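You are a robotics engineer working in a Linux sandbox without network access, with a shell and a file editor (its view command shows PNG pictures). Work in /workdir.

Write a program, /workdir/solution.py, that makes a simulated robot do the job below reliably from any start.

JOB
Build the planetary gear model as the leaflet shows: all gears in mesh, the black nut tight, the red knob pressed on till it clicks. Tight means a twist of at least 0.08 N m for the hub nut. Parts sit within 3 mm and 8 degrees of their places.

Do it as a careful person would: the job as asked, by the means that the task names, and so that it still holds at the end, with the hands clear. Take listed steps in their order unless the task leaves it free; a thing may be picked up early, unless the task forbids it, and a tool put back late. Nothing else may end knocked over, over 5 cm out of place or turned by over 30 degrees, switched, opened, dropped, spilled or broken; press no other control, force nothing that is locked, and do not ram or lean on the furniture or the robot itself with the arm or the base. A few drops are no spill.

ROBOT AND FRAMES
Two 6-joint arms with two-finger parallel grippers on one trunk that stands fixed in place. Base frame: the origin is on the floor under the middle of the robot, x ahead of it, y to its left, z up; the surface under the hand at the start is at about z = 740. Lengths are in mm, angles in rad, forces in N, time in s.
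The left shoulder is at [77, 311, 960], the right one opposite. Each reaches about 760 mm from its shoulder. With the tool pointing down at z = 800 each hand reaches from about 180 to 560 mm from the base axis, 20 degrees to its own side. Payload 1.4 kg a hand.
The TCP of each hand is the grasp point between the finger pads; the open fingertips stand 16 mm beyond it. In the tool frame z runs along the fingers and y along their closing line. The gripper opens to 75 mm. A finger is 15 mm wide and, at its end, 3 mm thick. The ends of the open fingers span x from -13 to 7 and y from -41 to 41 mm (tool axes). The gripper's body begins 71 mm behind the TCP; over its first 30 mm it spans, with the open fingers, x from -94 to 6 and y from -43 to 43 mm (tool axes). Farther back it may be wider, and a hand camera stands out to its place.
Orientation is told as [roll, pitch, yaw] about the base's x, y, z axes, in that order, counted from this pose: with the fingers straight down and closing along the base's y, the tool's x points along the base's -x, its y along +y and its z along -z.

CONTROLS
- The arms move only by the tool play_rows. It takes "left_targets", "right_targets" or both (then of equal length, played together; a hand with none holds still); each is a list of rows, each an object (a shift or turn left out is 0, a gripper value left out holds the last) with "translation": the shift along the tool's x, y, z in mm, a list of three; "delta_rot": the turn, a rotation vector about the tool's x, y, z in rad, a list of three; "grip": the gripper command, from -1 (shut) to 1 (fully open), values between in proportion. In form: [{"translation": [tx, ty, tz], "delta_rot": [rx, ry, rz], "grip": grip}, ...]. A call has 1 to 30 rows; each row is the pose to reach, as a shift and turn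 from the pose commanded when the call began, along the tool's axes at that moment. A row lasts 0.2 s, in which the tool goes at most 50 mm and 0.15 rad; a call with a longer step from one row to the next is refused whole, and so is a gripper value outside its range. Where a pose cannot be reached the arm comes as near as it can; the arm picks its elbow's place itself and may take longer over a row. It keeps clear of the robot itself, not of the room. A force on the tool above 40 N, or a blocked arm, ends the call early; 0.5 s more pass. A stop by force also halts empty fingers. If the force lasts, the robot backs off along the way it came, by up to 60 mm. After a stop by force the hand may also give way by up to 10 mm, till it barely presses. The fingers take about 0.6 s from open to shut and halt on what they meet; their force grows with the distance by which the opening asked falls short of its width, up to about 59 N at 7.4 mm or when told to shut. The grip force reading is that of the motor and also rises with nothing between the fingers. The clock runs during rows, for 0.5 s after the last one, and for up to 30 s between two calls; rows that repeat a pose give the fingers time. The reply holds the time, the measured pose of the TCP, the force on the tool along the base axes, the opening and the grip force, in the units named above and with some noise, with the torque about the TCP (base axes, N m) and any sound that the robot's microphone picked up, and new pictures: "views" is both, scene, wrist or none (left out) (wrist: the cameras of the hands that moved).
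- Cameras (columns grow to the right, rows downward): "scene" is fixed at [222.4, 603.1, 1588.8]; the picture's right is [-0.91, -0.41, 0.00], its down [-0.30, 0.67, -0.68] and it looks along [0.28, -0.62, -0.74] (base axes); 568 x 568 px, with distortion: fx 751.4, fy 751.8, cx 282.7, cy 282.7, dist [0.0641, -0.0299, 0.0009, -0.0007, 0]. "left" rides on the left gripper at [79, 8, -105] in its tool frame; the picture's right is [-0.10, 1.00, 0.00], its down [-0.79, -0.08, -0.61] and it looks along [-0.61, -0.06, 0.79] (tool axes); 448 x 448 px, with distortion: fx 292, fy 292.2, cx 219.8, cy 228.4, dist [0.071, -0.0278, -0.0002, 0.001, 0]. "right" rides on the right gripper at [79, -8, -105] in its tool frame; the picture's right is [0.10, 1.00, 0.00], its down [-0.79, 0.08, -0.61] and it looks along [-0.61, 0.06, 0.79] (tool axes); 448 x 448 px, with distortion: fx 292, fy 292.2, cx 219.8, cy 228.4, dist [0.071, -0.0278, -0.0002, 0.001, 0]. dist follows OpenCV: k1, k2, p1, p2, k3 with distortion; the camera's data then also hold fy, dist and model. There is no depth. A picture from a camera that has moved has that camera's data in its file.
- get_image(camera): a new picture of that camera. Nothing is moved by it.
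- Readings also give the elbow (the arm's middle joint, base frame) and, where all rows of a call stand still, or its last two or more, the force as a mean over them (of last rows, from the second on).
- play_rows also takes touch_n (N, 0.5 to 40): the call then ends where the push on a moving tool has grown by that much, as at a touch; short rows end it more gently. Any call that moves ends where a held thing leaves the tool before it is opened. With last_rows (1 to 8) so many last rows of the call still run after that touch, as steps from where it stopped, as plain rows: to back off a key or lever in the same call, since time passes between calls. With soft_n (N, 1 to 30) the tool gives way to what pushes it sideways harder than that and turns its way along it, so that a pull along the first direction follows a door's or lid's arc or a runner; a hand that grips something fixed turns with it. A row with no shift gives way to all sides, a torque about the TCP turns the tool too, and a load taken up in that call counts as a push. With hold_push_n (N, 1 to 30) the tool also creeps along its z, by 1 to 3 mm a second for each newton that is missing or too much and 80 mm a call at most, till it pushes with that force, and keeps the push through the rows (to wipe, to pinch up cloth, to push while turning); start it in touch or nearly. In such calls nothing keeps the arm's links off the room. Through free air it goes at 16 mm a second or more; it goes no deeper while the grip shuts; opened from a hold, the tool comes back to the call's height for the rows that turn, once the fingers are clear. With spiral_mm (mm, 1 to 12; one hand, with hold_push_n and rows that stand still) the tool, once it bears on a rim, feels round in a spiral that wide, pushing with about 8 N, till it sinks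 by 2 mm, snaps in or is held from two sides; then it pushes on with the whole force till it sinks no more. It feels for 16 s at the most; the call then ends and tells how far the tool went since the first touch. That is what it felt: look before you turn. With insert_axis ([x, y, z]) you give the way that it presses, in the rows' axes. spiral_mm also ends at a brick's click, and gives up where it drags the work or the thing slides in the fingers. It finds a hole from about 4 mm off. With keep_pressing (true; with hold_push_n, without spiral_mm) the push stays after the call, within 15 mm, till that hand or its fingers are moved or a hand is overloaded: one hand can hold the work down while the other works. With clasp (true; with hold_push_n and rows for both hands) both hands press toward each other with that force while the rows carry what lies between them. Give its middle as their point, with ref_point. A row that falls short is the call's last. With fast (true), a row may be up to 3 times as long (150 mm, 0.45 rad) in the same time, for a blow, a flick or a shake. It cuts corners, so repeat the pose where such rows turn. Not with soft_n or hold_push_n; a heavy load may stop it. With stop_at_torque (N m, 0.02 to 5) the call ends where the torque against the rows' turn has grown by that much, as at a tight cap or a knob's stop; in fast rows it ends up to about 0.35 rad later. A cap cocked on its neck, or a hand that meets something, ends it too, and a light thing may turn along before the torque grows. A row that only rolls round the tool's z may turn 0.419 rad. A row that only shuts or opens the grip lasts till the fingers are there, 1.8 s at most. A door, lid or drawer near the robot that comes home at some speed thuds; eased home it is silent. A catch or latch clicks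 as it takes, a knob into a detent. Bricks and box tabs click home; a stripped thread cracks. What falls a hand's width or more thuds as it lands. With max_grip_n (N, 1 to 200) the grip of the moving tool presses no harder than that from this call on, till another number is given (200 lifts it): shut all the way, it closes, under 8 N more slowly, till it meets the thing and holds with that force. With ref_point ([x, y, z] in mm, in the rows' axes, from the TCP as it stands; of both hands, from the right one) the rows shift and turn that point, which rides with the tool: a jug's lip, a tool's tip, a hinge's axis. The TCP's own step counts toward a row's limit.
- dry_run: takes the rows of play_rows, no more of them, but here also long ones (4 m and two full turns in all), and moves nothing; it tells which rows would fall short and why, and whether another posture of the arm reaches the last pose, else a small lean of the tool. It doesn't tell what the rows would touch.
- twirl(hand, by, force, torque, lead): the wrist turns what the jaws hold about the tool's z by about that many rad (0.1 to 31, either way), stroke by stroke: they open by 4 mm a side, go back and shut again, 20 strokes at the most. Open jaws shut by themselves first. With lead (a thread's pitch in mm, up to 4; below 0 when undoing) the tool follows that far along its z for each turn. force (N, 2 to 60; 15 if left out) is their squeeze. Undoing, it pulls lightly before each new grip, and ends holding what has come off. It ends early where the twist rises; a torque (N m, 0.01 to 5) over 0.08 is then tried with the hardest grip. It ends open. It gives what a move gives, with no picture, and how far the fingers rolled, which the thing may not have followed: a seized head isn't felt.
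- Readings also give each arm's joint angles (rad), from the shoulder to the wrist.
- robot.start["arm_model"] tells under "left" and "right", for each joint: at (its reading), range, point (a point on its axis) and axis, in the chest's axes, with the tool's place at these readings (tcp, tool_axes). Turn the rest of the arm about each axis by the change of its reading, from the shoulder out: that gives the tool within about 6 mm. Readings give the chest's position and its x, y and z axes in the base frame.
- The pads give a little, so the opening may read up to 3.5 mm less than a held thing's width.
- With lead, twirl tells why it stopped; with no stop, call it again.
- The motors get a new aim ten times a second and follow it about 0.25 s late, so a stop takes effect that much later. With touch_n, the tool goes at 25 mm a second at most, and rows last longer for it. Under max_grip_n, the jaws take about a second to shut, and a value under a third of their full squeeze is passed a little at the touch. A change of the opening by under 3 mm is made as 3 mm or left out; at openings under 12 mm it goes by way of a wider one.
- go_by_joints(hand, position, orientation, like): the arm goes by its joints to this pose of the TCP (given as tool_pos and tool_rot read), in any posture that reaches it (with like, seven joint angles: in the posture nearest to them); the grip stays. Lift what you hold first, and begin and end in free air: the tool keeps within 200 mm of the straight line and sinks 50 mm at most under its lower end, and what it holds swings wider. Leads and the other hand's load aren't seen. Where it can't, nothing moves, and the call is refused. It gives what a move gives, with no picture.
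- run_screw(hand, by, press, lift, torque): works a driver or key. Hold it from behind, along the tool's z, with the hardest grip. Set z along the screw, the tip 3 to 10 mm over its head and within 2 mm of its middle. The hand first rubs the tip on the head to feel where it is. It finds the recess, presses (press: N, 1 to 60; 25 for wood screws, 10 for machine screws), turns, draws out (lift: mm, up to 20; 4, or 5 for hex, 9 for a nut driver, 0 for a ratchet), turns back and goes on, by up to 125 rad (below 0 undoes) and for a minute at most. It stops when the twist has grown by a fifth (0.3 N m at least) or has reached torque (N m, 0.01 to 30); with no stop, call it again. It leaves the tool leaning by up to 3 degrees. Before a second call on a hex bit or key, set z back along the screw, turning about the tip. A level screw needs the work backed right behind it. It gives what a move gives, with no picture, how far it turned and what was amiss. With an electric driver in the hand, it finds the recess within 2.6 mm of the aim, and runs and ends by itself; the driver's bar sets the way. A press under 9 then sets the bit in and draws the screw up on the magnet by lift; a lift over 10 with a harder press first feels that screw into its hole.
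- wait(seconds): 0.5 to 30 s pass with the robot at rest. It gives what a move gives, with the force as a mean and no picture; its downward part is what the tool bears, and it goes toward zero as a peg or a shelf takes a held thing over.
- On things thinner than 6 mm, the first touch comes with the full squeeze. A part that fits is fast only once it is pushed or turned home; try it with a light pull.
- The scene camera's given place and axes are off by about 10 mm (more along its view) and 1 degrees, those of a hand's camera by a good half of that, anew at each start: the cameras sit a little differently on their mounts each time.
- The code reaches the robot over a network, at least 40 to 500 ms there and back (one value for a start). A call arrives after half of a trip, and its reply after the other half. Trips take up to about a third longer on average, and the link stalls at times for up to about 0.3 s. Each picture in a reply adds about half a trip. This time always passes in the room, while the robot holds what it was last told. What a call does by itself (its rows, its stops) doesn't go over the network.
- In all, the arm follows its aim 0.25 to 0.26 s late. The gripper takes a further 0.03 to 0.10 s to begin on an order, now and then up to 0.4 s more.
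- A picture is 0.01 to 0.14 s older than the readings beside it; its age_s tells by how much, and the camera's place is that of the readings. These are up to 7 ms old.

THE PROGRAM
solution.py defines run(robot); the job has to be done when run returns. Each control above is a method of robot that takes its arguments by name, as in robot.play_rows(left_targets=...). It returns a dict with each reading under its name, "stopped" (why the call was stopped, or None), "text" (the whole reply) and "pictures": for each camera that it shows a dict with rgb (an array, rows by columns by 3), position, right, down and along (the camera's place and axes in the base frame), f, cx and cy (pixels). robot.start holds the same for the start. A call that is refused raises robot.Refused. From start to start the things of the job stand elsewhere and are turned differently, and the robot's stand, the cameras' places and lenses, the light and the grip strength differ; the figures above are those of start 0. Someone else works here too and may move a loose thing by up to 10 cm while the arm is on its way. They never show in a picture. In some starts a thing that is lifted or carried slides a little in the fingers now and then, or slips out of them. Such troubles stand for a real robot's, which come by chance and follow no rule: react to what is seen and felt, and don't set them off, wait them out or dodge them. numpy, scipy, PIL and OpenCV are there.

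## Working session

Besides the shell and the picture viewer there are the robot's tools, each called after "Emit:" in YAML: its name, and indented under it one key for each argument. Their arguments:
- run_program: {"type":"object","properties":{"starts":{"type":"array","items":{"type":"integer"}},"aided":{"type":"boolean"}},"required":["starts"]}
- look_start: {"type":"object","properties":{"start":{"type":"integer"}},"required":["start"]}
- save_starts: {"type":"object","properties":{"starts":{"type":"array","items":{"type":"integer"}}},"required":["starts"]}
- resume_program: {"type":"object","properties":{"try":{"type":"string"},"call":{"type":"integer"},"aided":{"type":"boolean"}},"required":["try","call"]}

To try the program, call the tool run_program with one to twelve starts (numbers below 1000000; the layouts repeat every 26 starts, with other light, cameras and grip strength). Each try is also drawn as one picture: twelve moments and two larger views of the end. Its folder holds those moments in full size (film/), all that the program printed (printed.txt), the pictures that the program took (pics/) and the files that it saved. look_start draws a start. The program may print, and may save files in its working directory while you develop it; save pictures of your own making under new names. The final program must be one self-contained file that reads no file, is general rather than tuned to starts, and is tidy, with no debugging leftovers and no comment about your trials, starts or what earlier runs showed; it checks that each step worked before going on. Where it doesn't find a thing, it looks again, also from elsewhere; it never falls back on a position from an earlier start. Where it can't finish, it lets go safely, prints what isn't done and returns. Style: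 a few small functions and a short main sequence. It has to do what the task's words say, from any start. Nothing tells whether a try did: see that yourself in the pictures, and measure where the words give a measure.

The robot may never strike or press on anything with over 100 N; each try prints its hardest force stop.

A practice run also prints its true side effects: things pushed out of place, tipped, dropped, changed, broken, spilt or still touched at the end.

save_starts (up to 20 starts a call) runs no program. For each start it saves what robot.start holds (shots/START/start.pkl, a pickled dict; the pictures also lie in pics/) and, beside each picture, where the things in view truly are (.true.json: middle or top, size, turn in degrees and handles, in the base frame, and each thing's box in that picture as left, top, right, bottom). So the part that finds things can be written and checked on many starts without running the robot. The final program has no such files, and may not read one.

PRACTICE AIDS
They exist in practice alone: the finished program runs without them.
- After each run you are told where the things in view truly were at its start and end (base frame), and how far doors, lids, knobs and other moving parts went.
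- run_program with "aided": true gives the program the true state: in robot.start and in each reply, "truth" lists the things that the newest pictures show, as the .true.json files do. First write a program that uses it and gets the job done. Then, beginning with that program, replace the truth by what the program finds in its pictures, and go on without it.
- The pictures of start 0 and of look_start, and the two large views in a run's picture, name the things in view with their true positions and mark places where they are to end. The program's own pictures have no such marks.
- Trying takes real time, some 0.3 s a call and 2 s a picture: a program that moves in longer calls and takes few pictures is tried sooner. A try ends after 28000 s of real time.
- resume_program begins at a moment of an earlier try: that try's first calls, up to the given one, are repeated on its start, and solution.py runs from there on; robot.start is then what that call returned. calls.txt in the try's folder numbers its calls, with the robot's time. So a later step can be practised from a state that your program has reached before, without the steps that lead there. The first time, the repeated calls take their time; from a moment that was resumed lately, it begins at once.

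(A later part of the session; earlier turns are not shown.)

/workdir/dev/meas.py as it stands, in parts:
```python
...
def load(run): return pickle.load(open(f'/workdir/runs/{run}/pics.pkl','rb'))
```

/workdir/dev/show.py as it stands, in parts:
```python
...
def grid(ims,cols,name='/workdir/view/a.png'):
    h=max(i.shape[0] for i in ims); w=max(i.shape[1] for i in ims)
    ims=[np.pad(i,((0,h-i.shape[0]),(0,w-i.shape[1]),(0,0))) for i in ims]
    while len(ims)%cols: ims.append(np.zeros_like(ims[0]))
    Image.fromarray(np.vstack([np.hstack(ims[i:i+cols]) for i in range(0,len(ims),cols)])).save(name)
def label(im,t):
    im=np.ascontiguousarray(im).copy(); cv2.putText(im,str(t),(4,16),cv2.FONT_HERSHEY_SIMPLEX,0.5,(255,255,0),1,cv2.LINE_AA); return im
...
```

View /workdir/view/b.png

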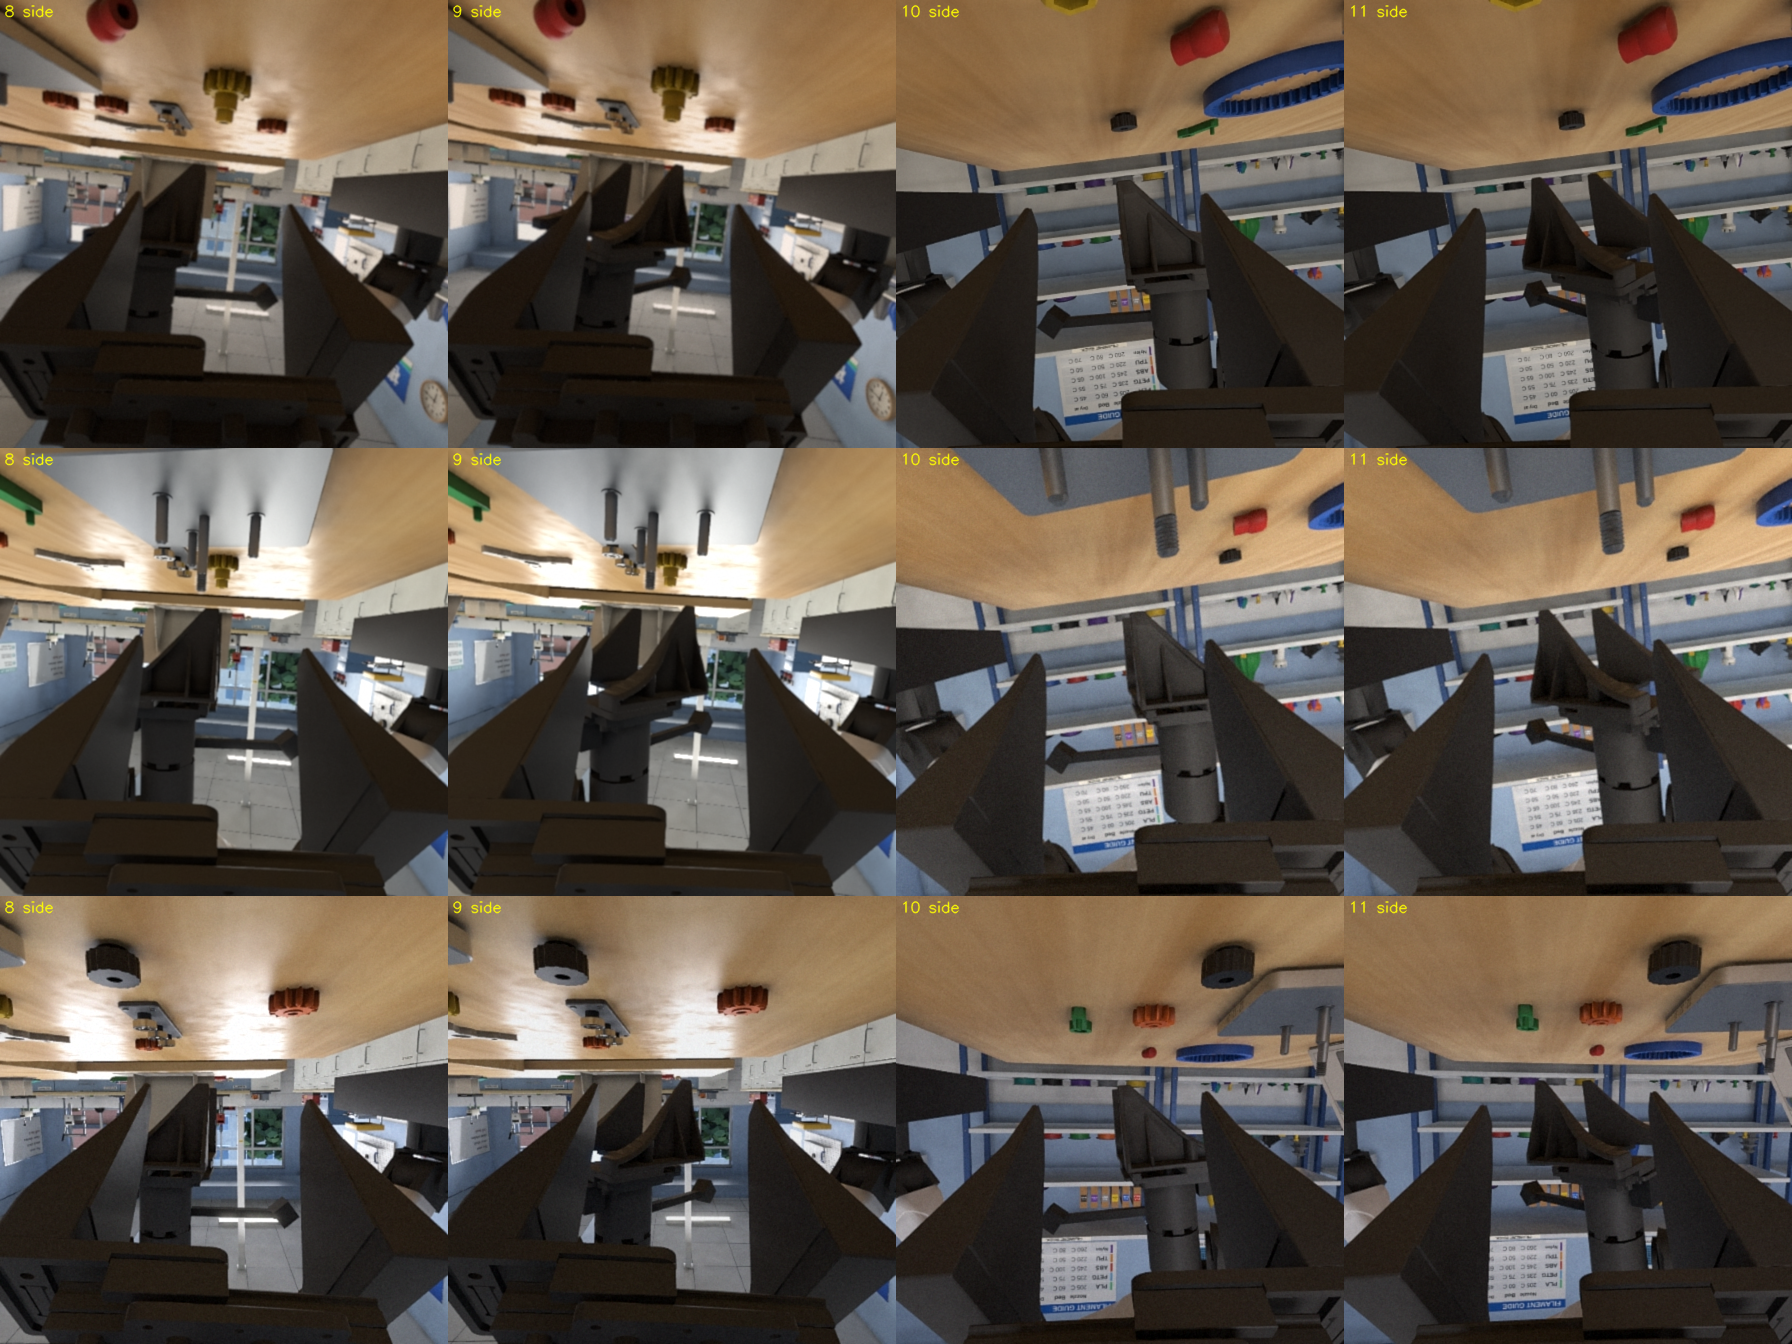

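```bash
cd /workdir; sed -n 1,200p runs/010_start24/printed.txt | grep -n 'track left' | sed -n 1,60p | cut -c1-110 | awk '{print}' | sed -n 22,50p
```

```text
39:track left [469.6 209.9 860. ] ikerr 14.2 -> [485.3, 204.7, 851.1] [-11.4, 2.3, -1.7] 74.9 None 89.1
40:track left [469.6 209.9 783. ] ikerr 0.0 -> [465.2, 213.0, 780.6] [1.7, -1.1, 2.1] 74.9 None 90.5
41:track left [466.1 204.1 786. ] ikerr 0.0 -> [461.2, 203.9, 781.5] [8.5, -2.6, -2.1] 74.9 None 93.1
42:track left [468.7 215.5 788.4] ikerr 0.0 -> [465.8, 217.2, 784.1] [8.2, -2.2, -1.1] 74.9 None 96.8
43:track left [468.3 210.2 790.2] ikerr 0.0 -> [464.0, 212.4, 785.5] [6.1, -2.6, -2.5] 74.9 None 99.0
44:track left [464.  212.4 860. ] ikerr 0.0 -> [469.4, 211.5, 862.7] [-1.2, -0.2, -4.5] 74.9 None 100.4
45:track left [300. 300. 900.] ikerr 0.0 -> [298.6, 299.5, 900.1] [5.2, -2.5, -0.4] 74.9 None 102.8
46:track left [298.6 299.5 860. ] ikerr 0.0 -> [295.6, 298.9, 857.0] [0.0, 0.7, 2.7] 74.9 None 104.2
47:track left [655.4 219.9 860. ] ikerr 0.0 -> [657.6, 214.8, 861.0] [-8.2, 1.9, -0.9] 74.9 None 108.0
48:track left [655.4 219.9 794.2] ikerr 0.0 -> [654.4, 223.4, 792.6] [2.1, -0.3, 3.5] 74.9 None 109.3
49:track left [654.4 223.4 860. ] ikerr 0.0 -> [655.3, 219.6, 858.7] [-12.5, 1.4, -0.4] 74.9 None 110.8
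50:track left [300. 300. 900.] ikerr 0.0 -> [297.4, 298.2, 898.7] [6.2, -1.0, 0.6] 74.9 None 114.5
51:track left [297.4 298.2 860. ] ikerr 0.0 -> [293.1, 297.9, 856.4] [0.9, -1.0, 3.1] 74.9 None 115.9
52:track left [ 363.7 -159.6  860. ] ikerr 1.7 -> [362.1, -160.0, 855.0] [-3.9, 7.3, -0.2] 74.9 None 120.5
53:track left [ 363.7 -159.6  788.4] ikerr 0.0 -> [361.0, -154.0, 792.9] [7.1, -11.0, 0.0] 74.9 None 121.7
54:track left [ 359.6 -163.2  790.2] ikerr 0.0 -> [357.7, -163.2, 809.7] [6.0, -9.6, -2.7] 74.9 None 123.9
55:track left [ 357.7 -163.2  860. ] ikerr 0.0 -> [361.2, -166.5, 887.6] [-0.3, 0.9, -4.7] 74.9 None 125.4
56:track left [300. 300. 900.] ikerr 0.0 -> [301.5, 298.1, 915.6] [-5.8, -0.4, -2.3] 74.9 None 129.9
65:track left [301.5 298.1 860. ] ikerr 0.0 -> [297.9, 296.2, 875.6] [0.2, -0.9, 3.2] 74.9 None 148.7
66:track left [448.  -13.7 860. ] ikerr 0.0 -> [448.3, -18.3, 887.1] [-7.2, 6.2, -1.7] 74.9 None 152.3
67:track left [448.  -13.7 778. ] ikerr 0.0 -> [446.0, -11.2, 804.1] [0.7, -0.4, 2.0] 74.9 None 154.1
68:track left [455.4  -4.6 780.4] ikerr 0.0 -> [451.8, -1.7, 799.9] [8.3, -7.6, -1.3] 74.9 None 157.7
69:track left [452.7  -9.3 782.2] ikerr 0.0 -> [449.7, -7.0, 802.2] [5.7, -5.8, -1.9] 74.9 None 160.0
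70:track left [449.7  -7.  860. ] ikerr 0.0 -> [449.5, -7.4, 886.0] [-0.7, 0.8, -3.9] 74.9 None 161.4
71:track left [300. 300. 900.] ikerr 0.0 -> [293.8, 301.0, 917.9] [4.9, -1.5, 1.1] 74.9 None 165.0
```

```bash
cd /workdir; ls; ls dev runs; wc -l dev/*.py; cat dev/kin.py dev/base.py
```

```text
dev
pics
runs
shots
solution.py
start0
view
dev:
base.py
exp1.py
exp2.py
exp3.py
exp4.py
exp5.py
geo.py
kin.py
m1.py
meas.py
models.py
see.py
show.py
t1.py
t2.py

runs:
002_start1
004_start0
005_start0
006_start0
007_start0
007_start1
008_start0
010_start12
010_start22
010_start24
   66 dev/base.py
   18 dev/exp1.py
   28 dev/exp2.py
   25 dev/exp3.py
   34 dev/exp4.py
   38 dev/exp5.py
  118 dev/geo.py
   34 dev/kin.py
   10 dev/m1.py
   27 dev/meas.py
   36 dev/models.py
  104 dev/see.py
   12 dev/show.py
   22 dev/t1.py
   17 dev/t2.py
  589 total
import numpy as np
from scipy.spatial.transform import Rotation as Rot
R0=np.diag([-1.,1,-1])
def rmat(rpy): return Rot.from_euler('xyz',rpy).as_matrix()@R0
def rod(a,t):
    K=np.array([[0,-a[2],a[1]],[a[2],0,-a[0]],[-a[1],a[0],0]])
    return np.eye(3)+np.sin(t)*K+(1-np.cos(t))*K@K
J=[0,1,3,4,5,6]
class Kin:
    def __init__(s,start,side):
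        m=start['arm_model'][side]; c=np.array([0,0,960.])
        s.at=np.array(m['at'])[J]; s.rng=np.array(m['range'])[J]
        s.pt=np.array(m['point'])[J]+c; s.ax=np.array(m['axis'])[J]; s.ax/=np.linalg.norm(s.ax,axis=1)[:,None]
        s.tcp=np.array(m['tcp'])+c; s.R=Rot.from_matrix(np.array(m['tool_axes']).T).as_matrix()
    def fk(s,q,jac=False):
        R=np.eye(3); t=np.zeros(3); P=[];A=[]
        for i in range(6):
            P.append(R@s.pt[i]+t); A.append(R@s.ax[i])
            r=rod(s.ax[i],q[i]-s.at[i]); t=t+R@(s.pt[i]-r@s.pt[i]); R=R@r
        p=R@s.tcp+t
        if not jac: return p,R@s.R
        P=np.array(P);A=np.array(A)
        return p,R@s.R,np.vstack([np.cross(A,p-P).T,A.T]),P
    def ik(s,p,R,q=None,n=60):
        q=np.array(s.at if q is None else q,float)
        W=np.array([1,1,1,200,200,200.])
        for _ in range(n):
            pp,RR,Jc,_P=s.fk(q,True)
            e=np.r_[p-pp,Rot.from_matrix(R@RR.T).as_rotvec()]*W
            if np.linalg.norm(e)<1e-3: break
            A=Jc*W[:,None]
            dq=np.linalg.solve(A.T@A+np.eye(6)*(1+np.linalg.norm(e)*20),A.T@e)
            q=np.clip(q+dq,s.rng[:,0],s.rng[:,1]); q[2]=max(q[2],0.25)
        return q,np.linalg.norm(e)
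import pickle, time
class Arm:
    def __init__(s,robot,side):
        s.r=robot; s.side=side; s.last=robot.start; s.k=Kin(robot.start,side)
        s.p=np.array(robot.start[side+'_tool_pos']); s.R=rmat(robot.start[side+'_tool_rot']); s.grip=1.0
        s.log=[]
    def go(s,p,R,grip=None,views='none',hold=1,step=40,quiet=False,**kw):
        p=np.array(p,float)
        d=s.R.T@(p-s.p); rv=Rot.from_matrix(s.R.T@R).as_rotvec()
        n=max(1,int(np.ceil(max(np.linalg.norm(d)/step,np.linalg.norm(rv)/0.14))))
        if grip is not None: s.grip=grip
        rows=[dict(translation=list(d*k/n),delta_rot=list(rv*k/n),grip=s.grip) for k in list(range(1,n+1))+[n]*hold]
        o=s.r.play_rows(**{s.side+'_targets':rows},views=views,**kw)
        s.p=p; s.R=R; s.last=o
        s.log.append((p,R,{k:v for k,v in o.items() if k not in('pictures','truth')}))
        if not quiet: print('go',s.side,np.round(p,1),np.round(Rot.from_matrix(R@R0.T).as_euler('xyz'),3),'->',o[s.side+'_tool_pos'],o[s.side+'_tool_rot'],o[s.side+'_ft_force'],o['stopped'],o['time'])
        return o
    def goq(s,q,**kw):
        p,R=s.k.fk(q); return s.go(p,R,**kw)
BASE={'left':np.array([60,300.]),'right':np.array([60,-300.])}
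def radial(side,p,pitch,yaw=0):
    d=np.array(p[:2])-BASE[side]
    return rod([0,0,1],np.arctan2(d[1],d[0])+yaw)@rod([0,1,0],-pitch)@R0
def things(o,name): return [t for t in o['truth'] if t['name']==name] if isinstance(o['truth'],list) else [t for t in o['truth']['things'] if t['name']==name]
PICS=[]
def snap(arm,tag):
    o=arm.r.get_image(camera=arm.side)
    PICS.append((tag,o['pictures'][arm.side],dict({k:v for k,v in arm.last.items() if k!='pictures'},truth=o.get('truth'),side=arm.side)))
    pickle.dump(PICS,open('pics.pkl','wb'))
    return o
def hop(arm,p,R,z=880,**kw):
    a=arm.p.copy(); a[2]=max(z,a[2]); b=np.array(p,float); b[2]=max(z,b[2])
    if a[2]>arm.p[2]: arm.go(a,arm.R,quiet=True,hold=0)
    arm.go(b,R,quiet=True,hold=0); return arm.go(p,R,**kw)
def playq(s,qs,grip=None,**kw):
    if grip is not None: s.grip=grip
    rows=[]
    for q in qs:
        p,R=s.k.fk(q)
        rows.append(dict(translation=list(s.R.T@(p-s.p)),delta_rot=list(Rot.from_matrix(s.R.T@R).as_rotvec()),grip=s.grip))
    o=s.r.play_rows(**{s.side+'_targets':rows},**kw)
    s.p,s.R=p,R; s.last=o
    return o
def qread(s,o=None):
    o=o or s.last
    return np.array(o[s.side+'_joint angles'])[J]
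LAG=np.array([8.5,24,20,12,15,12.5])/1000
def track(s,p,R,n=None,grip=None,hold=1,**kw):
    """straight Cartesian move with per-joint friction feedforward"""
    q=qread(s); p0,R0_=s.k.fk(q); p=np.array(p,float)
    rv=Rot.from_matrix(R@R0_.T).as_rotvec()
    n=n or max(3,int(np.ceil(max(np.linalg.norm(p-p0)/25,np.linalg.norm(rv)/0.1))))
    qs=[]; lag=np.zeros(6)
    for k in range(1,n+1):
        qn,e=s.k.ik(p0+(p-p0)*k/n,Rot.from_rotvec(rv*k/n).as_matrix()@R0_,q)
        lag=np.clip(lag+(qn-q)*4,-LAG,LAG); q=qn; qs.append(q+lag)
    for i in range(0,n,26):
        o=playq(s,qs[i:i+26]+([qs[-1]]*hold if i+26>=n else []),grip=grip,fast=True,**kw)
    print('track',s.side,np.round(p,1),'ikerr %.1f'%e,'->',o[s.side+'_tool_pos'],o[s.side+'_ft_force'],o[s.side+'_opening'],o['stopped'],o['time'])
    return o
def grip(s,g,**kw):
    s.grip=g
    o=s.r.play_rows(**{s.side+'_targets':[dict(grip=g)]*2},**kw); s.last=o
    print('grip',g,o[s.side+'_opening'],o[s.side+'_gripper_force'],o['time']); return o
def extra(o):
    return [l for l in o['text'].split('\n') if not l.startswith(('time','left_','right_','chest','left joints','right joints'))]
```

```bash
cd /workdir; cat dev/geo.py dev/models.py
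```

```text
import cv2
import numpy as np
from scipy.spatial.transform import Rotation


# ---------------------------------------------------------------- poses (4 x 4 matrices, mm)

def turn(vector):
    return cv2.Rodrigues(np.array(vector, float))[0]


def turn_of(matrix):
    return Rotation.from_matrix(matrix[:3, :3]).as_rotvec()


def pose(position=(0, 0, 0), rotation=np.eye(3)):
    result = np.eye(4)
    result[:3, :3], result[:3, 3] = rotation, position
    return result


def flat(x=0.0, y=0.0, z=0.0, yaw=0.0):
    return pose([x, y, z], turn([0, 0, yaw]))


def inv(frame):
    return pose(-frame[:3, :3].T @ frame[:3, 3], frame[:3, :3].T)


def carry(frame, points):
    return np.asarray(points, float) @ frame[:3, :3].T + frame[:3, 3]


def nudged(frame, step):
    """The frame shifted by step[:3] and turned about its own origin by step[3:], in outer axes."""
    return pose(frame[:3, 3] + step[:3], turn(step[3:]) @ frame[:3, :3])


def gap(start, end):
    """The step that nudges start onto end."""
    return np.r_[end[:3, 3] - start[:3, 3], turn_of(end[:3, :3] @ start[:3, :3].T)]


def yaw_of(frame):
    return np.arctan2(frame[1, 0], frame[0, 0])


def tilt_of(frame):
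    return np.arccos(np.clip(frame[2, 2], -1, 1))


def wrap(angle, period=2 * np.pi):
    return (angle + period / 2) % period - period / 2


def length(vector):
    return np.linalg.norm(vector, axis=-1)


def unit(vector):
    return vector / np.maximum(length(vector), 1e-9)[..., None]


# ---------------------------------------------------------------- shapes

class Mesh:
    """Quads and their edges, from stacks of closed loops. A solid is (loops, paint of each band)."""

    def __init__(self, *solids):
        quads, paints, ends, sides, count = [], [], [], [], 0
        for loops, paint in solids:
            bands, size = len(loops) - 1, loops.shape[1]
            ahead = np.roll(loops, -1, 1)
            index = count + np.arange(bands * size).reshape(bands, size)
            quads.append(np.stack([loops[:-1], ahead[:-1], ahead[1:], loops[1:]], 2).reshape(-1, 4, 3))
            paints.append(np.repeat(np.broadcast_to(paint, bands), size))
            for far, beside in (ahead[:-1], np.roll(index, 1, 0)), (loops[1:], np.roll(index, 1, 1)):
                ends.append(np.stack([loops[:-1], far], 2).reshape(-1, 2, 3))
                sides.append(np.stack([index, beside], 2).reshape(-1, 2))
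            count += bands * size
        self.quads, self.paints = np.concatenate(quads), np.concatenate(paints)
        self.ends, self.sides = np.concatenate(ends), np.concatenate(sides)
        self.normals = unit(np.cross(self.quads[:, 2] - self.quads[:, 0], self.quads[:, 3] - self.quads[:, 1]))
        one, other = self.sides.T
        self.sharp = ((self.normals[one] * self.normals[other]).sum(1) < 0.85) | (self.paints[one] != self.paints[other])


def lathe(profile, paint, at=(0, 0), count=36):
    """A turned solid from (radius, z) pairs: out along the bottom, up, and in along the top.
    A third number makes that loop a hexagon, with the radius across its flats."""
    angles = np.arange(count) * 2 * np.pi / count
    loops = []
    for radius, z, *hexagon in profile:
        radii = radius / np.cos(wrap(angles - hexagon[0], np.pi / 3)) if hexagon else radius
        loops.append(np.c_[at[0] + radii * np.cos(angles), at[1] + radii * np.sin(angles), np.full(count, z)])
    return np.array(loops), paint


def stack(sections, paint, frame=np.eye(4)):
    """A convex solid from (outline, z) sections, bottom first."""
    loops = [np.c_[outline, np.full(len(outline), z)] for outline, z in sections]
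    lids = [np.tile(loop.mean(0), (len(loop), 1)) for loop in (loops[0], loops[-1])]
    return carry(frame, [lids[0], *loops, lids[1]]), paint


def slab(outline, bottom, top, paint, frame=np.eye(4)):
    return stack([(outline, bottom), (outline, top)], paint, frame)


def mirrored(half):
    """A whole outline from its half at y > 0, given in order of rising x."""
    return np.r_[np.array(half) * [1, -1], np.array(half)[::-1]]


def rounded(half_x, half_y, radius):
    angles = np.linspace(0, np.pi / 2, 6)
    corner = np.c_[half_x - radius + radius * np.cos(angles), half_y - radius + radius * np.sin(angles)]
    return np.r_[corner, corner[::-1] * [-1, 1], -corner, corner[::-1] * [1, -1]]
from geo import *
WOOD,GREY,STEEL,SEAL,ORANGE,YELLOW,BLUE,WHITE,GREEN,BLACK,RED,FINGER=range(12)
def teeth(count,half,z0,z1,taper,point,paint,phase=0):
    o=mirrored(half); thin=o*[1,point]
    return [stack([(thin,z0),(o,z0+taper),(o,z1-taper),(thin,z1)],paint,flat(yaw=phase+2*np.pi*k/count)) for k in range(count)]
PINS=[(36*np.cos(a),36*np.sin(a)) for a in np.radians([90,210,330])]
def base(half=75,thick=12,corner=6,pin_r=4,pin_top=39,cham=1.2,chh=1.2,col_r=6,col_h=2,sh_r=3.9,sh_top=64,pr=36):
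    s=[slab(rounded(half,half,corner),0,thick,GREY)]
    for at in PINS:
        s.append(lathe([(0,thick),(col_r,thick),(col_r,thick+col_h),(pin_r,thick+col_h),(pin_r,pin_top-chh),(pin_r-cham,pin_top),(0,pin_top)],STEEL,np.array(at)*pr/36,24))
    s.append(lathe([(0,thick),(sh_r,thick),(sh_r,sh_top-chh),(sh_r-cham,sh_top),(0,sh_top)],STEEL,count=24))
    return Mesh(*s)
def bearing(ro=10.5,h=7,rs=8.8,ri=6,rb=4.2):
    return Mesh(lathe([(rb,0),(ro,0),(ro,h),(rs,h),(ri,h),(rb,h),(rb,0)],[STEEL,STEEL,STEEL,SEAL,STEEL,STEEL]))
def planet(root=14.2,h=14,hub=7.5,top=15.5,bore=4.4,w0=2.1,r1=18,w1=1.9,tip=20.4,w2=0.7,taper=3,point=0.2,pocket=11,deep=9):
    return Mesh(lathe([(pocket,0),(root,0),(root,h),(hub,h),(hub,top),(bore,top),(bore,deep),(pocket,deep),(pocket,0)],ORANGE),
        *teeth(12,[(root-0.5,w0),(r1,w1),(tip,w2)],0,h,taper,point,ORANGE))
def sun(root=14.2,h=16,neck=9,neck_top=28,hexa=6,top=37,bore=4.4,w0=2.1,r1=18,w1=1.9,tip=20.4,w2=0.7,taper=3,point=0.2,hexphase=0.0,tz0=0.0,tz1=0.0):
    return Mesh(lathe([(bore,0),(root,0),(root,h),(neck,h),(neck,neck_top),(hexa,neck_top,np.pi/6),(hexa,top,np.pi/6),(bore,top,np.pi/6),(bore,0)],YELLOW),
        *teeth(12,[(root-0.5,w0),(r1,w1),(tip,w2)],tz0,h+tz1,taper,point,YELLOW,hexphase))
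def ring(ro=64.5,ri=58,h=15,tip=51.5,w0=0.8,w1=3,taper=3,point=0.2):
    return Mesh(lathe([(ri,0),(ro,0),(ro,h),(ri,h),(ri,0)],BLUE,count=108),*teeth(36,[(tip,w0),(ri+0.3,w1)],0,h,taper,point,BLUE))
def keeper(h=9,hub=15,bore=9.5,boss=8.5,hole=4.4,w=6,end=63,pr=36):
    s=[lathe([(bore,0),(hub,0),(hub,h),(bore,h),(bore,0)],WHITE)]
    for k in range(3):
        f=flat(yaw=k*2*np.pi/3)
        s.append(lathe([(hole,0),(boss,0),(boss,h),(hole,h),(hole,0)],WHITE,f[:2,0]*pr,24))
        s+=[slab(mirrored([(a,w),(b,w)]),0,h,WHITE,f) for a,b in((11,pr-5),(pr+5,end))]
    return Mesh(*s)
def crank(h=8,hub=11.5,hexa=6.3,w=6,end=61,cut=3,cutw=3,pin=54,pr=3,top=20,cham=0.8):
    return Mesh(lathe([(hexa,0,np.pi/6),(hub,0),(hub,h),(hexa,h,np.pi/6),(hexa,0,np.pi/6)],GREEN),slab(mirrored([(8.5,w),(end-cut,w),(end,cutw)]),0,h,GREEN),
        lathe([(0,h),(pr,h),(pr,top-cham),(pr-cham,top),(0,top)],GREEN,(pin,0),18))
def nut(r=13.5,h=15,bore=4):
    return Mesh(lathe([(bore,0),(r,0),(r,h),(bore,h),(bore,0)],BLACK))
def knob(bore=3,r0=7.3,z1=12,r1=7.4,z2=16,r2=9,z3=20,r3=9.2,r4=7,top=26):
    return Mesh(lathe([(0,12),(bore,12),(bore,0),(r0,0),(r1,z1),(r2,z2),(r3,z3),(r4,top),(0,top)],RED))
```

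```bash
cd /workdir; cat dev/see.py dev/meas.py dev/m1.py dev/show.py
```

```text
from models import *
from scipy.ndimage import gaussian_filter1d
GAMMA=1.0
class Lens:
    def __init__(self,picture):
        self.rgb=picture['rgb']; self.image=(255*(self.rgb/255.)**GAMMA).astype(np.float32)
        self.focal=np.array([picture['f'],picture['fy']]); self.centre=np.array([picture['cx'],picture['cy']]); self.dist=picture['dist']
        self.pose=pose(picture['position'],Rotation.from_matrix(np.c_[picture['right'],picture['down'],picture['along']]).as_matrix())
    def pixels(self,local):
        x,y=np.moveaxis(local[...,:2]/np.maximum(local[...,2:],1e-3),-1,0)
        k1,k2,p1,p2,_=self.dist
        r2=x*x+y*y; q=np.minimum(r2,1.5); g=1+k1*q+k2*q*q
        return np.stack([x*g+2*p1*x*y+p2*(q+2*np.minimum(x*x,1.5)),y*g+2*p2*x*y+p1*(q+2*np.minimum(y*y,1.5))],-1)*self.focal+self.centre
    def project(self,p): return self.pixels(carry(inv(self.pose),p))
def first_hits(rays,scene):
    depth=np.full(len(rays),1e5); normal=np.zeros((len(rays),3)); paint=np.zeros(len(rays),int)
    for mesh,frame in scene:
        quads,normals=carry(frame,mesh.quads),mesh.normals@frame[:3,:3].T
        level=(normals*quads[:,0]).sum(1); front=np.flatnonzero(level<-1e-6)
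        walls=np.cross(quads[front],np.roll(quads[front],-1,1))
        inside=np.ones((len(rays),len(front)),bool)
        for k in range(4): inside&=rays@walls[:,k].T<=1e-9
        ray,face=np.nonzero(inside); face=front[face]
        reach=level[face]/(rays[ray]*normals[face]).sum(1)
        np.minimum.at(depth,ray,reach)
        win=reach<=depth[ray]
        normal[ray[win]],paint[ray[win]]=normals[face[win]],mesh.paints[face[win]]
    return depth,normal,paint
def outline(view,mesh,frame,others=(),spacing=2.0,most=700):
    local=inv(view.pose)@frame
    eye=inv(local)[:3,3]
    facing=((mesh.quads[:,0]-eye)*mesh.normals).sum(1)<0
    one,other=facing[mesh.sides.T]
    idx=np.flatnonzero((one!=other)|(mesh.sharp&one))
    ends=carry(local,mesh.ends[idx])
    ok=(ends[:,:,2]>20).all(1); idx,ends=idx[ok],ends[ok]
    px=view.pixels(ends); L=length(px[:,1]-px[:,0])*np.minimum(1,600/np.abs(px-view.centre).max((1,2)))
    total=np.r_[0,np.cumsum(L)]
    marks=np.arange(0.5,total[-1],max(spacing,total[-1]/(3*most)))
    which=np.searchsorted(total,marks)-1; share=((marks-total[which])/L[which])[:,None]
    points=ends[which,0]*(1-share)+ends[which,1]*share
    at=view.pixels(points); ok=((at>3)&(at<view.rgb.shape[0]-4)).all(1)
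    which,share,points,at=which[ok],share[ok],points[ok],at[ok]
    across=unit(np.cross(ends[which,0],ends[which,1])*[1,1,0])
    scene=[(mesh,local)]+[(m,inv(view.pose)@f) for m,f in others]
    rays=points/points[:,2:]
    (d0,n0,p0),(d1,n1,p1)=[first_hits(rays+s*across*0.1/view.focal[0],scene) for s in(-1,1)]
    jump=np.abs(d0-d1)>1.5
    keep=(np.minimum(d0,d1)>points[:,2]-1.0)&(jump|(p0!=p1)|((n0*n1).sum(1)<0.85))
    return dict(edge=idx[which][keep],share=share[keep],points=carry(inv(local),points[keep]),at=at[keep],across=across[keep,:2],p0=p0[keep],p1=p1[keep],jump=jump[keep],near0=(d0<d1)[keep])
def profiles(image,at,across,steps):
    along=across[:,::-1]*[1,-1]; out=0
    for s in(-0.8,0,0.8):
        xy=(at[:,None]+steps[:,None]*across[:,None]+s*along[:,None]).astype(np.float32)
        out=out+cv2.remap(image,xy,None,cv2.INTER_CUBIC,borderMode=cv2.BORDER_REPLICATE)/3
    return out
def peaks(view,o,reach):
    steps=np.arange(-reach-2,reach+2.01,0.5)
    g=length(gaussian_filter1d(profiles(view.image,o['at'],o['across'],steps),1.3,axis=1,order=1))*2
    a,b,c=g[:,:-2],g[:,1:-1],g[:,2:]
    top=(b>a)&(b>=c)
    off=steps[1:-1]+0.25*(a-c)/np.minimum(a-2*b+c,-1e-6)*top
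    return off,top*b**2/(b**2+8**2)
def assign(off,strength,guess,width):
    w=strength*np.exp(-0.5*((off-guess[:,None])/width)**2)
    t=w.sum(1)
    return (w*off).sum(1)/(t+1e-9),t/(t+0.3)
def jacobian(view,frame,o):
    J=[]
    for k in range(6):
        d=np.zeros(6); d[k]=1e-2 if k<3 else 1e-4
        J.append(((view.project(carry(nudged(frame,d),o['points']))-view.project(carry(frame,o['points'])))*o['across']).sum(1)/d[k])
    return np.array(J).T
def fit(view,mesh,frame,sigma,others=(),widths=(4,2,1,0.7)):
    start=frame; prior=np.diag(1/np.array(sigma,float)**2)
    for width in widths:
        o=outline(view,mesh,frame,others); off,strength=peaks(view,o,np.ceil(3*width))
        J=jacobian(view,frame,o); step=np.zeros(6); back=gap(frame,start)
        for _ in range(8):
            target,w=assign(off,strength,J@step,width); w=w/(2*width)**2
            step=np.linalg.solve(J.T*w@J+prior,J.T*w@target+prior@back)
        frame=nudged(frame,step)
    return frame,(w*(2*width)**2).mean()
def coarse(view,mesh,frame,yaws,reach=40):
    g=cv2.GaussianBlur(view.image,(0,0),1.0); gx,gy=cv2.Sobel(g,cv2.CV_32F,1,0)/8,cv2.Sobel(g,cv2.CV_32F,0,1)/8
    maps=[]
    for k in range(8):
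        m=length(gx*np.cos(k*np.pi/8)+gy*np.sin(k*np.pi/8)); m=m*m/(m*m+64); maps.append(np.pad(m-cv2.GaussianBlur(m,(0,0),5),reach))
    best=(-1,None)
    for y in yaws:
        f=frame@flat(yaw=y); o=outline(view,mesh,f,spacing=3,most=200); acc=0
        for (u,v),n in zip(np.round(o['at']).astype(int),o['across']):
            acc=acc+maps[int(round(np.arctan2(n[1],n[0])/np.pi*8))%8][v:v+2*reach+1,u:u+2*reach+1]
        acc=acc/len(o['at']); v,u=np.unravel_index(acc.argmax(),acc.shape)
        if acc.max()>best[0]:
            d=carry(inv(view.pose),f[:3,3])[2]
            best=(acc.max(),nudged(f,np.r_[view.pose[:3,:3]@[(u-reach)*d/view.focal[0],(v-reach)*d/view.focal[0],0],0,0,0]))
    return best[1]
def overlay(view,items,others=(),size=400,r=None,bright=1.0):
    os_=[outline(view,m,f,others,spacing=1.2) for m,f in items]
    at=np.concatenate([o['at'] for o in os_]); c=(at.max(0)+at.min(0))/2; r=r or (at.max(0)-at.min(0)).max()/2+6; k=size/2/r
    im=cv2.warpAffine((255*(view.rgb/255.)**bright).astype(np.uint8),np.array([[k,0,k*(r-c[0])],[0,k,k*(r-c[1])]]),(size,size),flags=cv2.INTER_CUBIC)
    for u,v in (at-c+r)*k: cv2.circle(im,(int(u*16),int(v*16)),12,(0,255,255),-1,cv2.LINE_AA,4)
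    return im
from see import *
from show import *
import inspect, models
def params(fn): return {k:v.default for k,v in inspect.signature(fn).parameters.items()}
def refine(fn,views,frames,free,P=None,its=(2,1.5,1,1,0.7,0.7),ps=1.0,sig=(30,30,30,.2,.2,.2)):
    P=dict(params(fn),**(P or {})); P0=dict(P); frames=list(frames)
    for width in its:
        mesh=fn(**P); dm=[fn(**dict(P,**{k:P[k]+1e-3})) for k in free]
        n=len(free); N=n+6*len(views); data=[]
        for i,(v,f) in enumerate(zip(views,frames)):
            o=outline(v,mesh,f,getattr(v,'others',()),spacing=1.2); off,st=peaks(v,o,np.ceil(3*width))
            J=np.zeros((len(off),N)); J[:,n+6*i:n+6*i+6]=jacobian(v,f,o)
            for j,m in enumerate(dm):
                e=m.ends[o['edge']]; pts=e[:,0]*(1-o['share'])+e[:,1]*o['share']
                J[:,j]=((v.project(carry(f,pts))-o['at'])*o['across']).sum(1)/1e-3
            data.append((J,off,st))
        J=np.concatenate([d[0] for d in data]); off=np.concatenate([d[1] for d in data]); st=np.concatenate([d[2] for d in data])
        prior=np.diag(1/np.r_[[ps*(0.1 if k in('point','hexphase') else 1) for k in free],np.tile(sig,len(views))]**2); step=np.zeros(N); back=np.r_[[P0[k]-P[k] for k in free],np.zeros(N-n)]
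        for _ in range(8):
            t,w=assign(off,st,J@step,width)
            step=np.linalg.solve(J.T*w@J+prior,J.T*w@t+prior@back*0.3)
        for j,k in enumerate(free): P[k]+=step[j]
        frames=[nudged(f,step[n+6*i:n+6*i+6]) for i,f in enumerate(frames)]
    sd=np.sqrt(np.diag(np.linalg.inv(J.T*w@J+prior)))
    print(fn.__name__,' '.join('%s=%.2f(%.2f)'%(k,P[k],sd[j]) for j,k in enumerate(free)),'w %.2f rms %.2f'%(w.mean(),np.sqrt((w*(t-J@step)**2).sum()/w.sum())))
    return P,frames
def load(run): return pickle.load(open(f'/workdir/runs/{run}/pics.pkl','rb'))
from meas import *
A=load('006_start0'); B=load('008_start0')
views=[];frames=[]
for P,i,c in [(A,8,(521,-78)),(A,10,(521,-78)),(A,11,(519,-145)),(B,0,(521,-78)),(B,1,(521,-78))]:
    v=Lens(P[i][1]); m=base()
    f=coarse(v,m,flat(*c,740,np.radians(89)),np.radians([0,90,180,270]))
    f,s=fit(v,m,f,[20,20,20,.1,.1,.1],widths=(8,6,4,3,2,1)); print(np.round(f[:3,3],1),np.degrees(turn_of(f)),s)
    views.append(v);frames.append(f)
P,frames=refine(base,views,frames,'thick corner pin_r pin_top cham chh col_r col_h sh_r sh_top pr'.split())
grid([overlay(v,[(base(**P),f)],size=600) for v,f in zip(views,frames)],3)
import pickle,sys,numpy as np,cv2
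from PIL import Image
def grid(ims,cols,name='/workdir/view/a.png'):
    h=max(i.shape[0] for i in ims); w=max(i.shape[1] for i in ims)
    ims=[np.pad(i,((0,h-i.shape[0]),(0,w-i.shape[1]),(0,0))) for i in ims]
    while len(ims)%cols: ims.append(np.zeros_like(ims[0]))
    Image.fromarray(np.vstack([np.hstack(ims[i:i+cols]) for i in range(0,len(ims),cols)])).save(name)
def label(im,t):
    im=np.ascontiguousarray(im).copy(); cv2.putText(im,str(t),(4,16),cv2.FONT_HERSHEY_SIMPLEX,0.5,(255,255,0),1,cv2.LINE_AA); return im
def zoom(im,c,r,k):
    M=np.array([[k,0,k*(r-c[0])],[0,k,k*(r-c[1])]],float)
    return cv2.warpAffine(im,M,(int(2*r*k),int(2*r*k)),flags=cv2.INTER_CUBIC)
```

```bash
cd /workdir; cat > /tmp/v.py <<'E'
import sys; sys.path.insert(0,'/workdir/dev')
from meas import *
for r in ['006_start0','008_start0','010_start12']:
    A=load(r); print(r,[(i,a[0]) for i,a in enumerate(A)])
A=load('006_start0')
grid([label(cv2.resize(a[1]['rgb'],(336,336)),f'{i} {a[0]}') for i,a in enumerate(A)],6)
E
python /tmp/v.py
```

```text
006_start0 [(0, 'crank'), (1, 'crank'), (2, 'nut'), (3, 'nut'), (4, 'knob'), (5, 'knob'), (6, 'ring'), (7, 'ring'), (8, 'base'), (9, 'base'), (10, 'base'), (11, 'base'), (12, 'base'), (13, 'planet'), (14, 'planet'), (15, 'bearing'), (16, 'bearing'), (17, 'keeper'), (18, 'sun')]
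008_start0 [(0, 'base'), (1, 'base'), (2, 'base'), (3, 'base'), (4, 'base'), (5, 'base'), (6, 'planet'), (7, 'planet'), (8, 'planet'), (9, 'planet'), (10, 'planet under'), (11, 'planet under'), (12, 'bearing'), (13, 'bearing'), (14, 'bearing'), (15, 'bearing'), (16, 'bearing under'), (17, 'bearing under'), (18, 'sun'), (19, 'sun'), (20, 'sun'), (21, 'sun'), (22, 'sun under'), (23, 'sun under'), (24, 'keeper'), (25, 'keeper'), (26, 'keeper'), (27, 'keeper'), (28, 'keeper under'), (29, 'keeper under')]
010_start12 [(0, 'finger'), (1, 'finger'), (2, 'finger'), (3, 'finger'), (4, 'finger'), (5, 'finger'), (6, 'finger'), (7, 'finger'), (8, 'side'), (9, 'side'), (10, 'side'), (11, 'side'), (12, 'planet gear'), (13, 'planet gear'), (14, 'planet gear'), (15, 'planet gear'), (16, 'sun gear'), (17, 'sun gear'), (18, 'sun gear'), (19, 'sun gear'), (20, 'ball bearing'), (21, 'ball bearing'), (22, 'ball bearing'), (23, 'ball bearing'), (24, 'three-armed keeper'), (25, 'three-armed keeper'), (26, 'three-armed keeper'), (27, 'crank arm'), (28, 'crank arm'), (29, 'crank arm'), (30, 'hub nut'), (31, 'hub nut'), (32, 'hub nut'), (33, 'hub nut'), (34, 'hub nut'), (35, 'crank knob'), (36, 'crank knob'), (37, 'crank knob'), (38, 'ring gear'), (39, 'ring gear'), (40, 'gear base')]
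```

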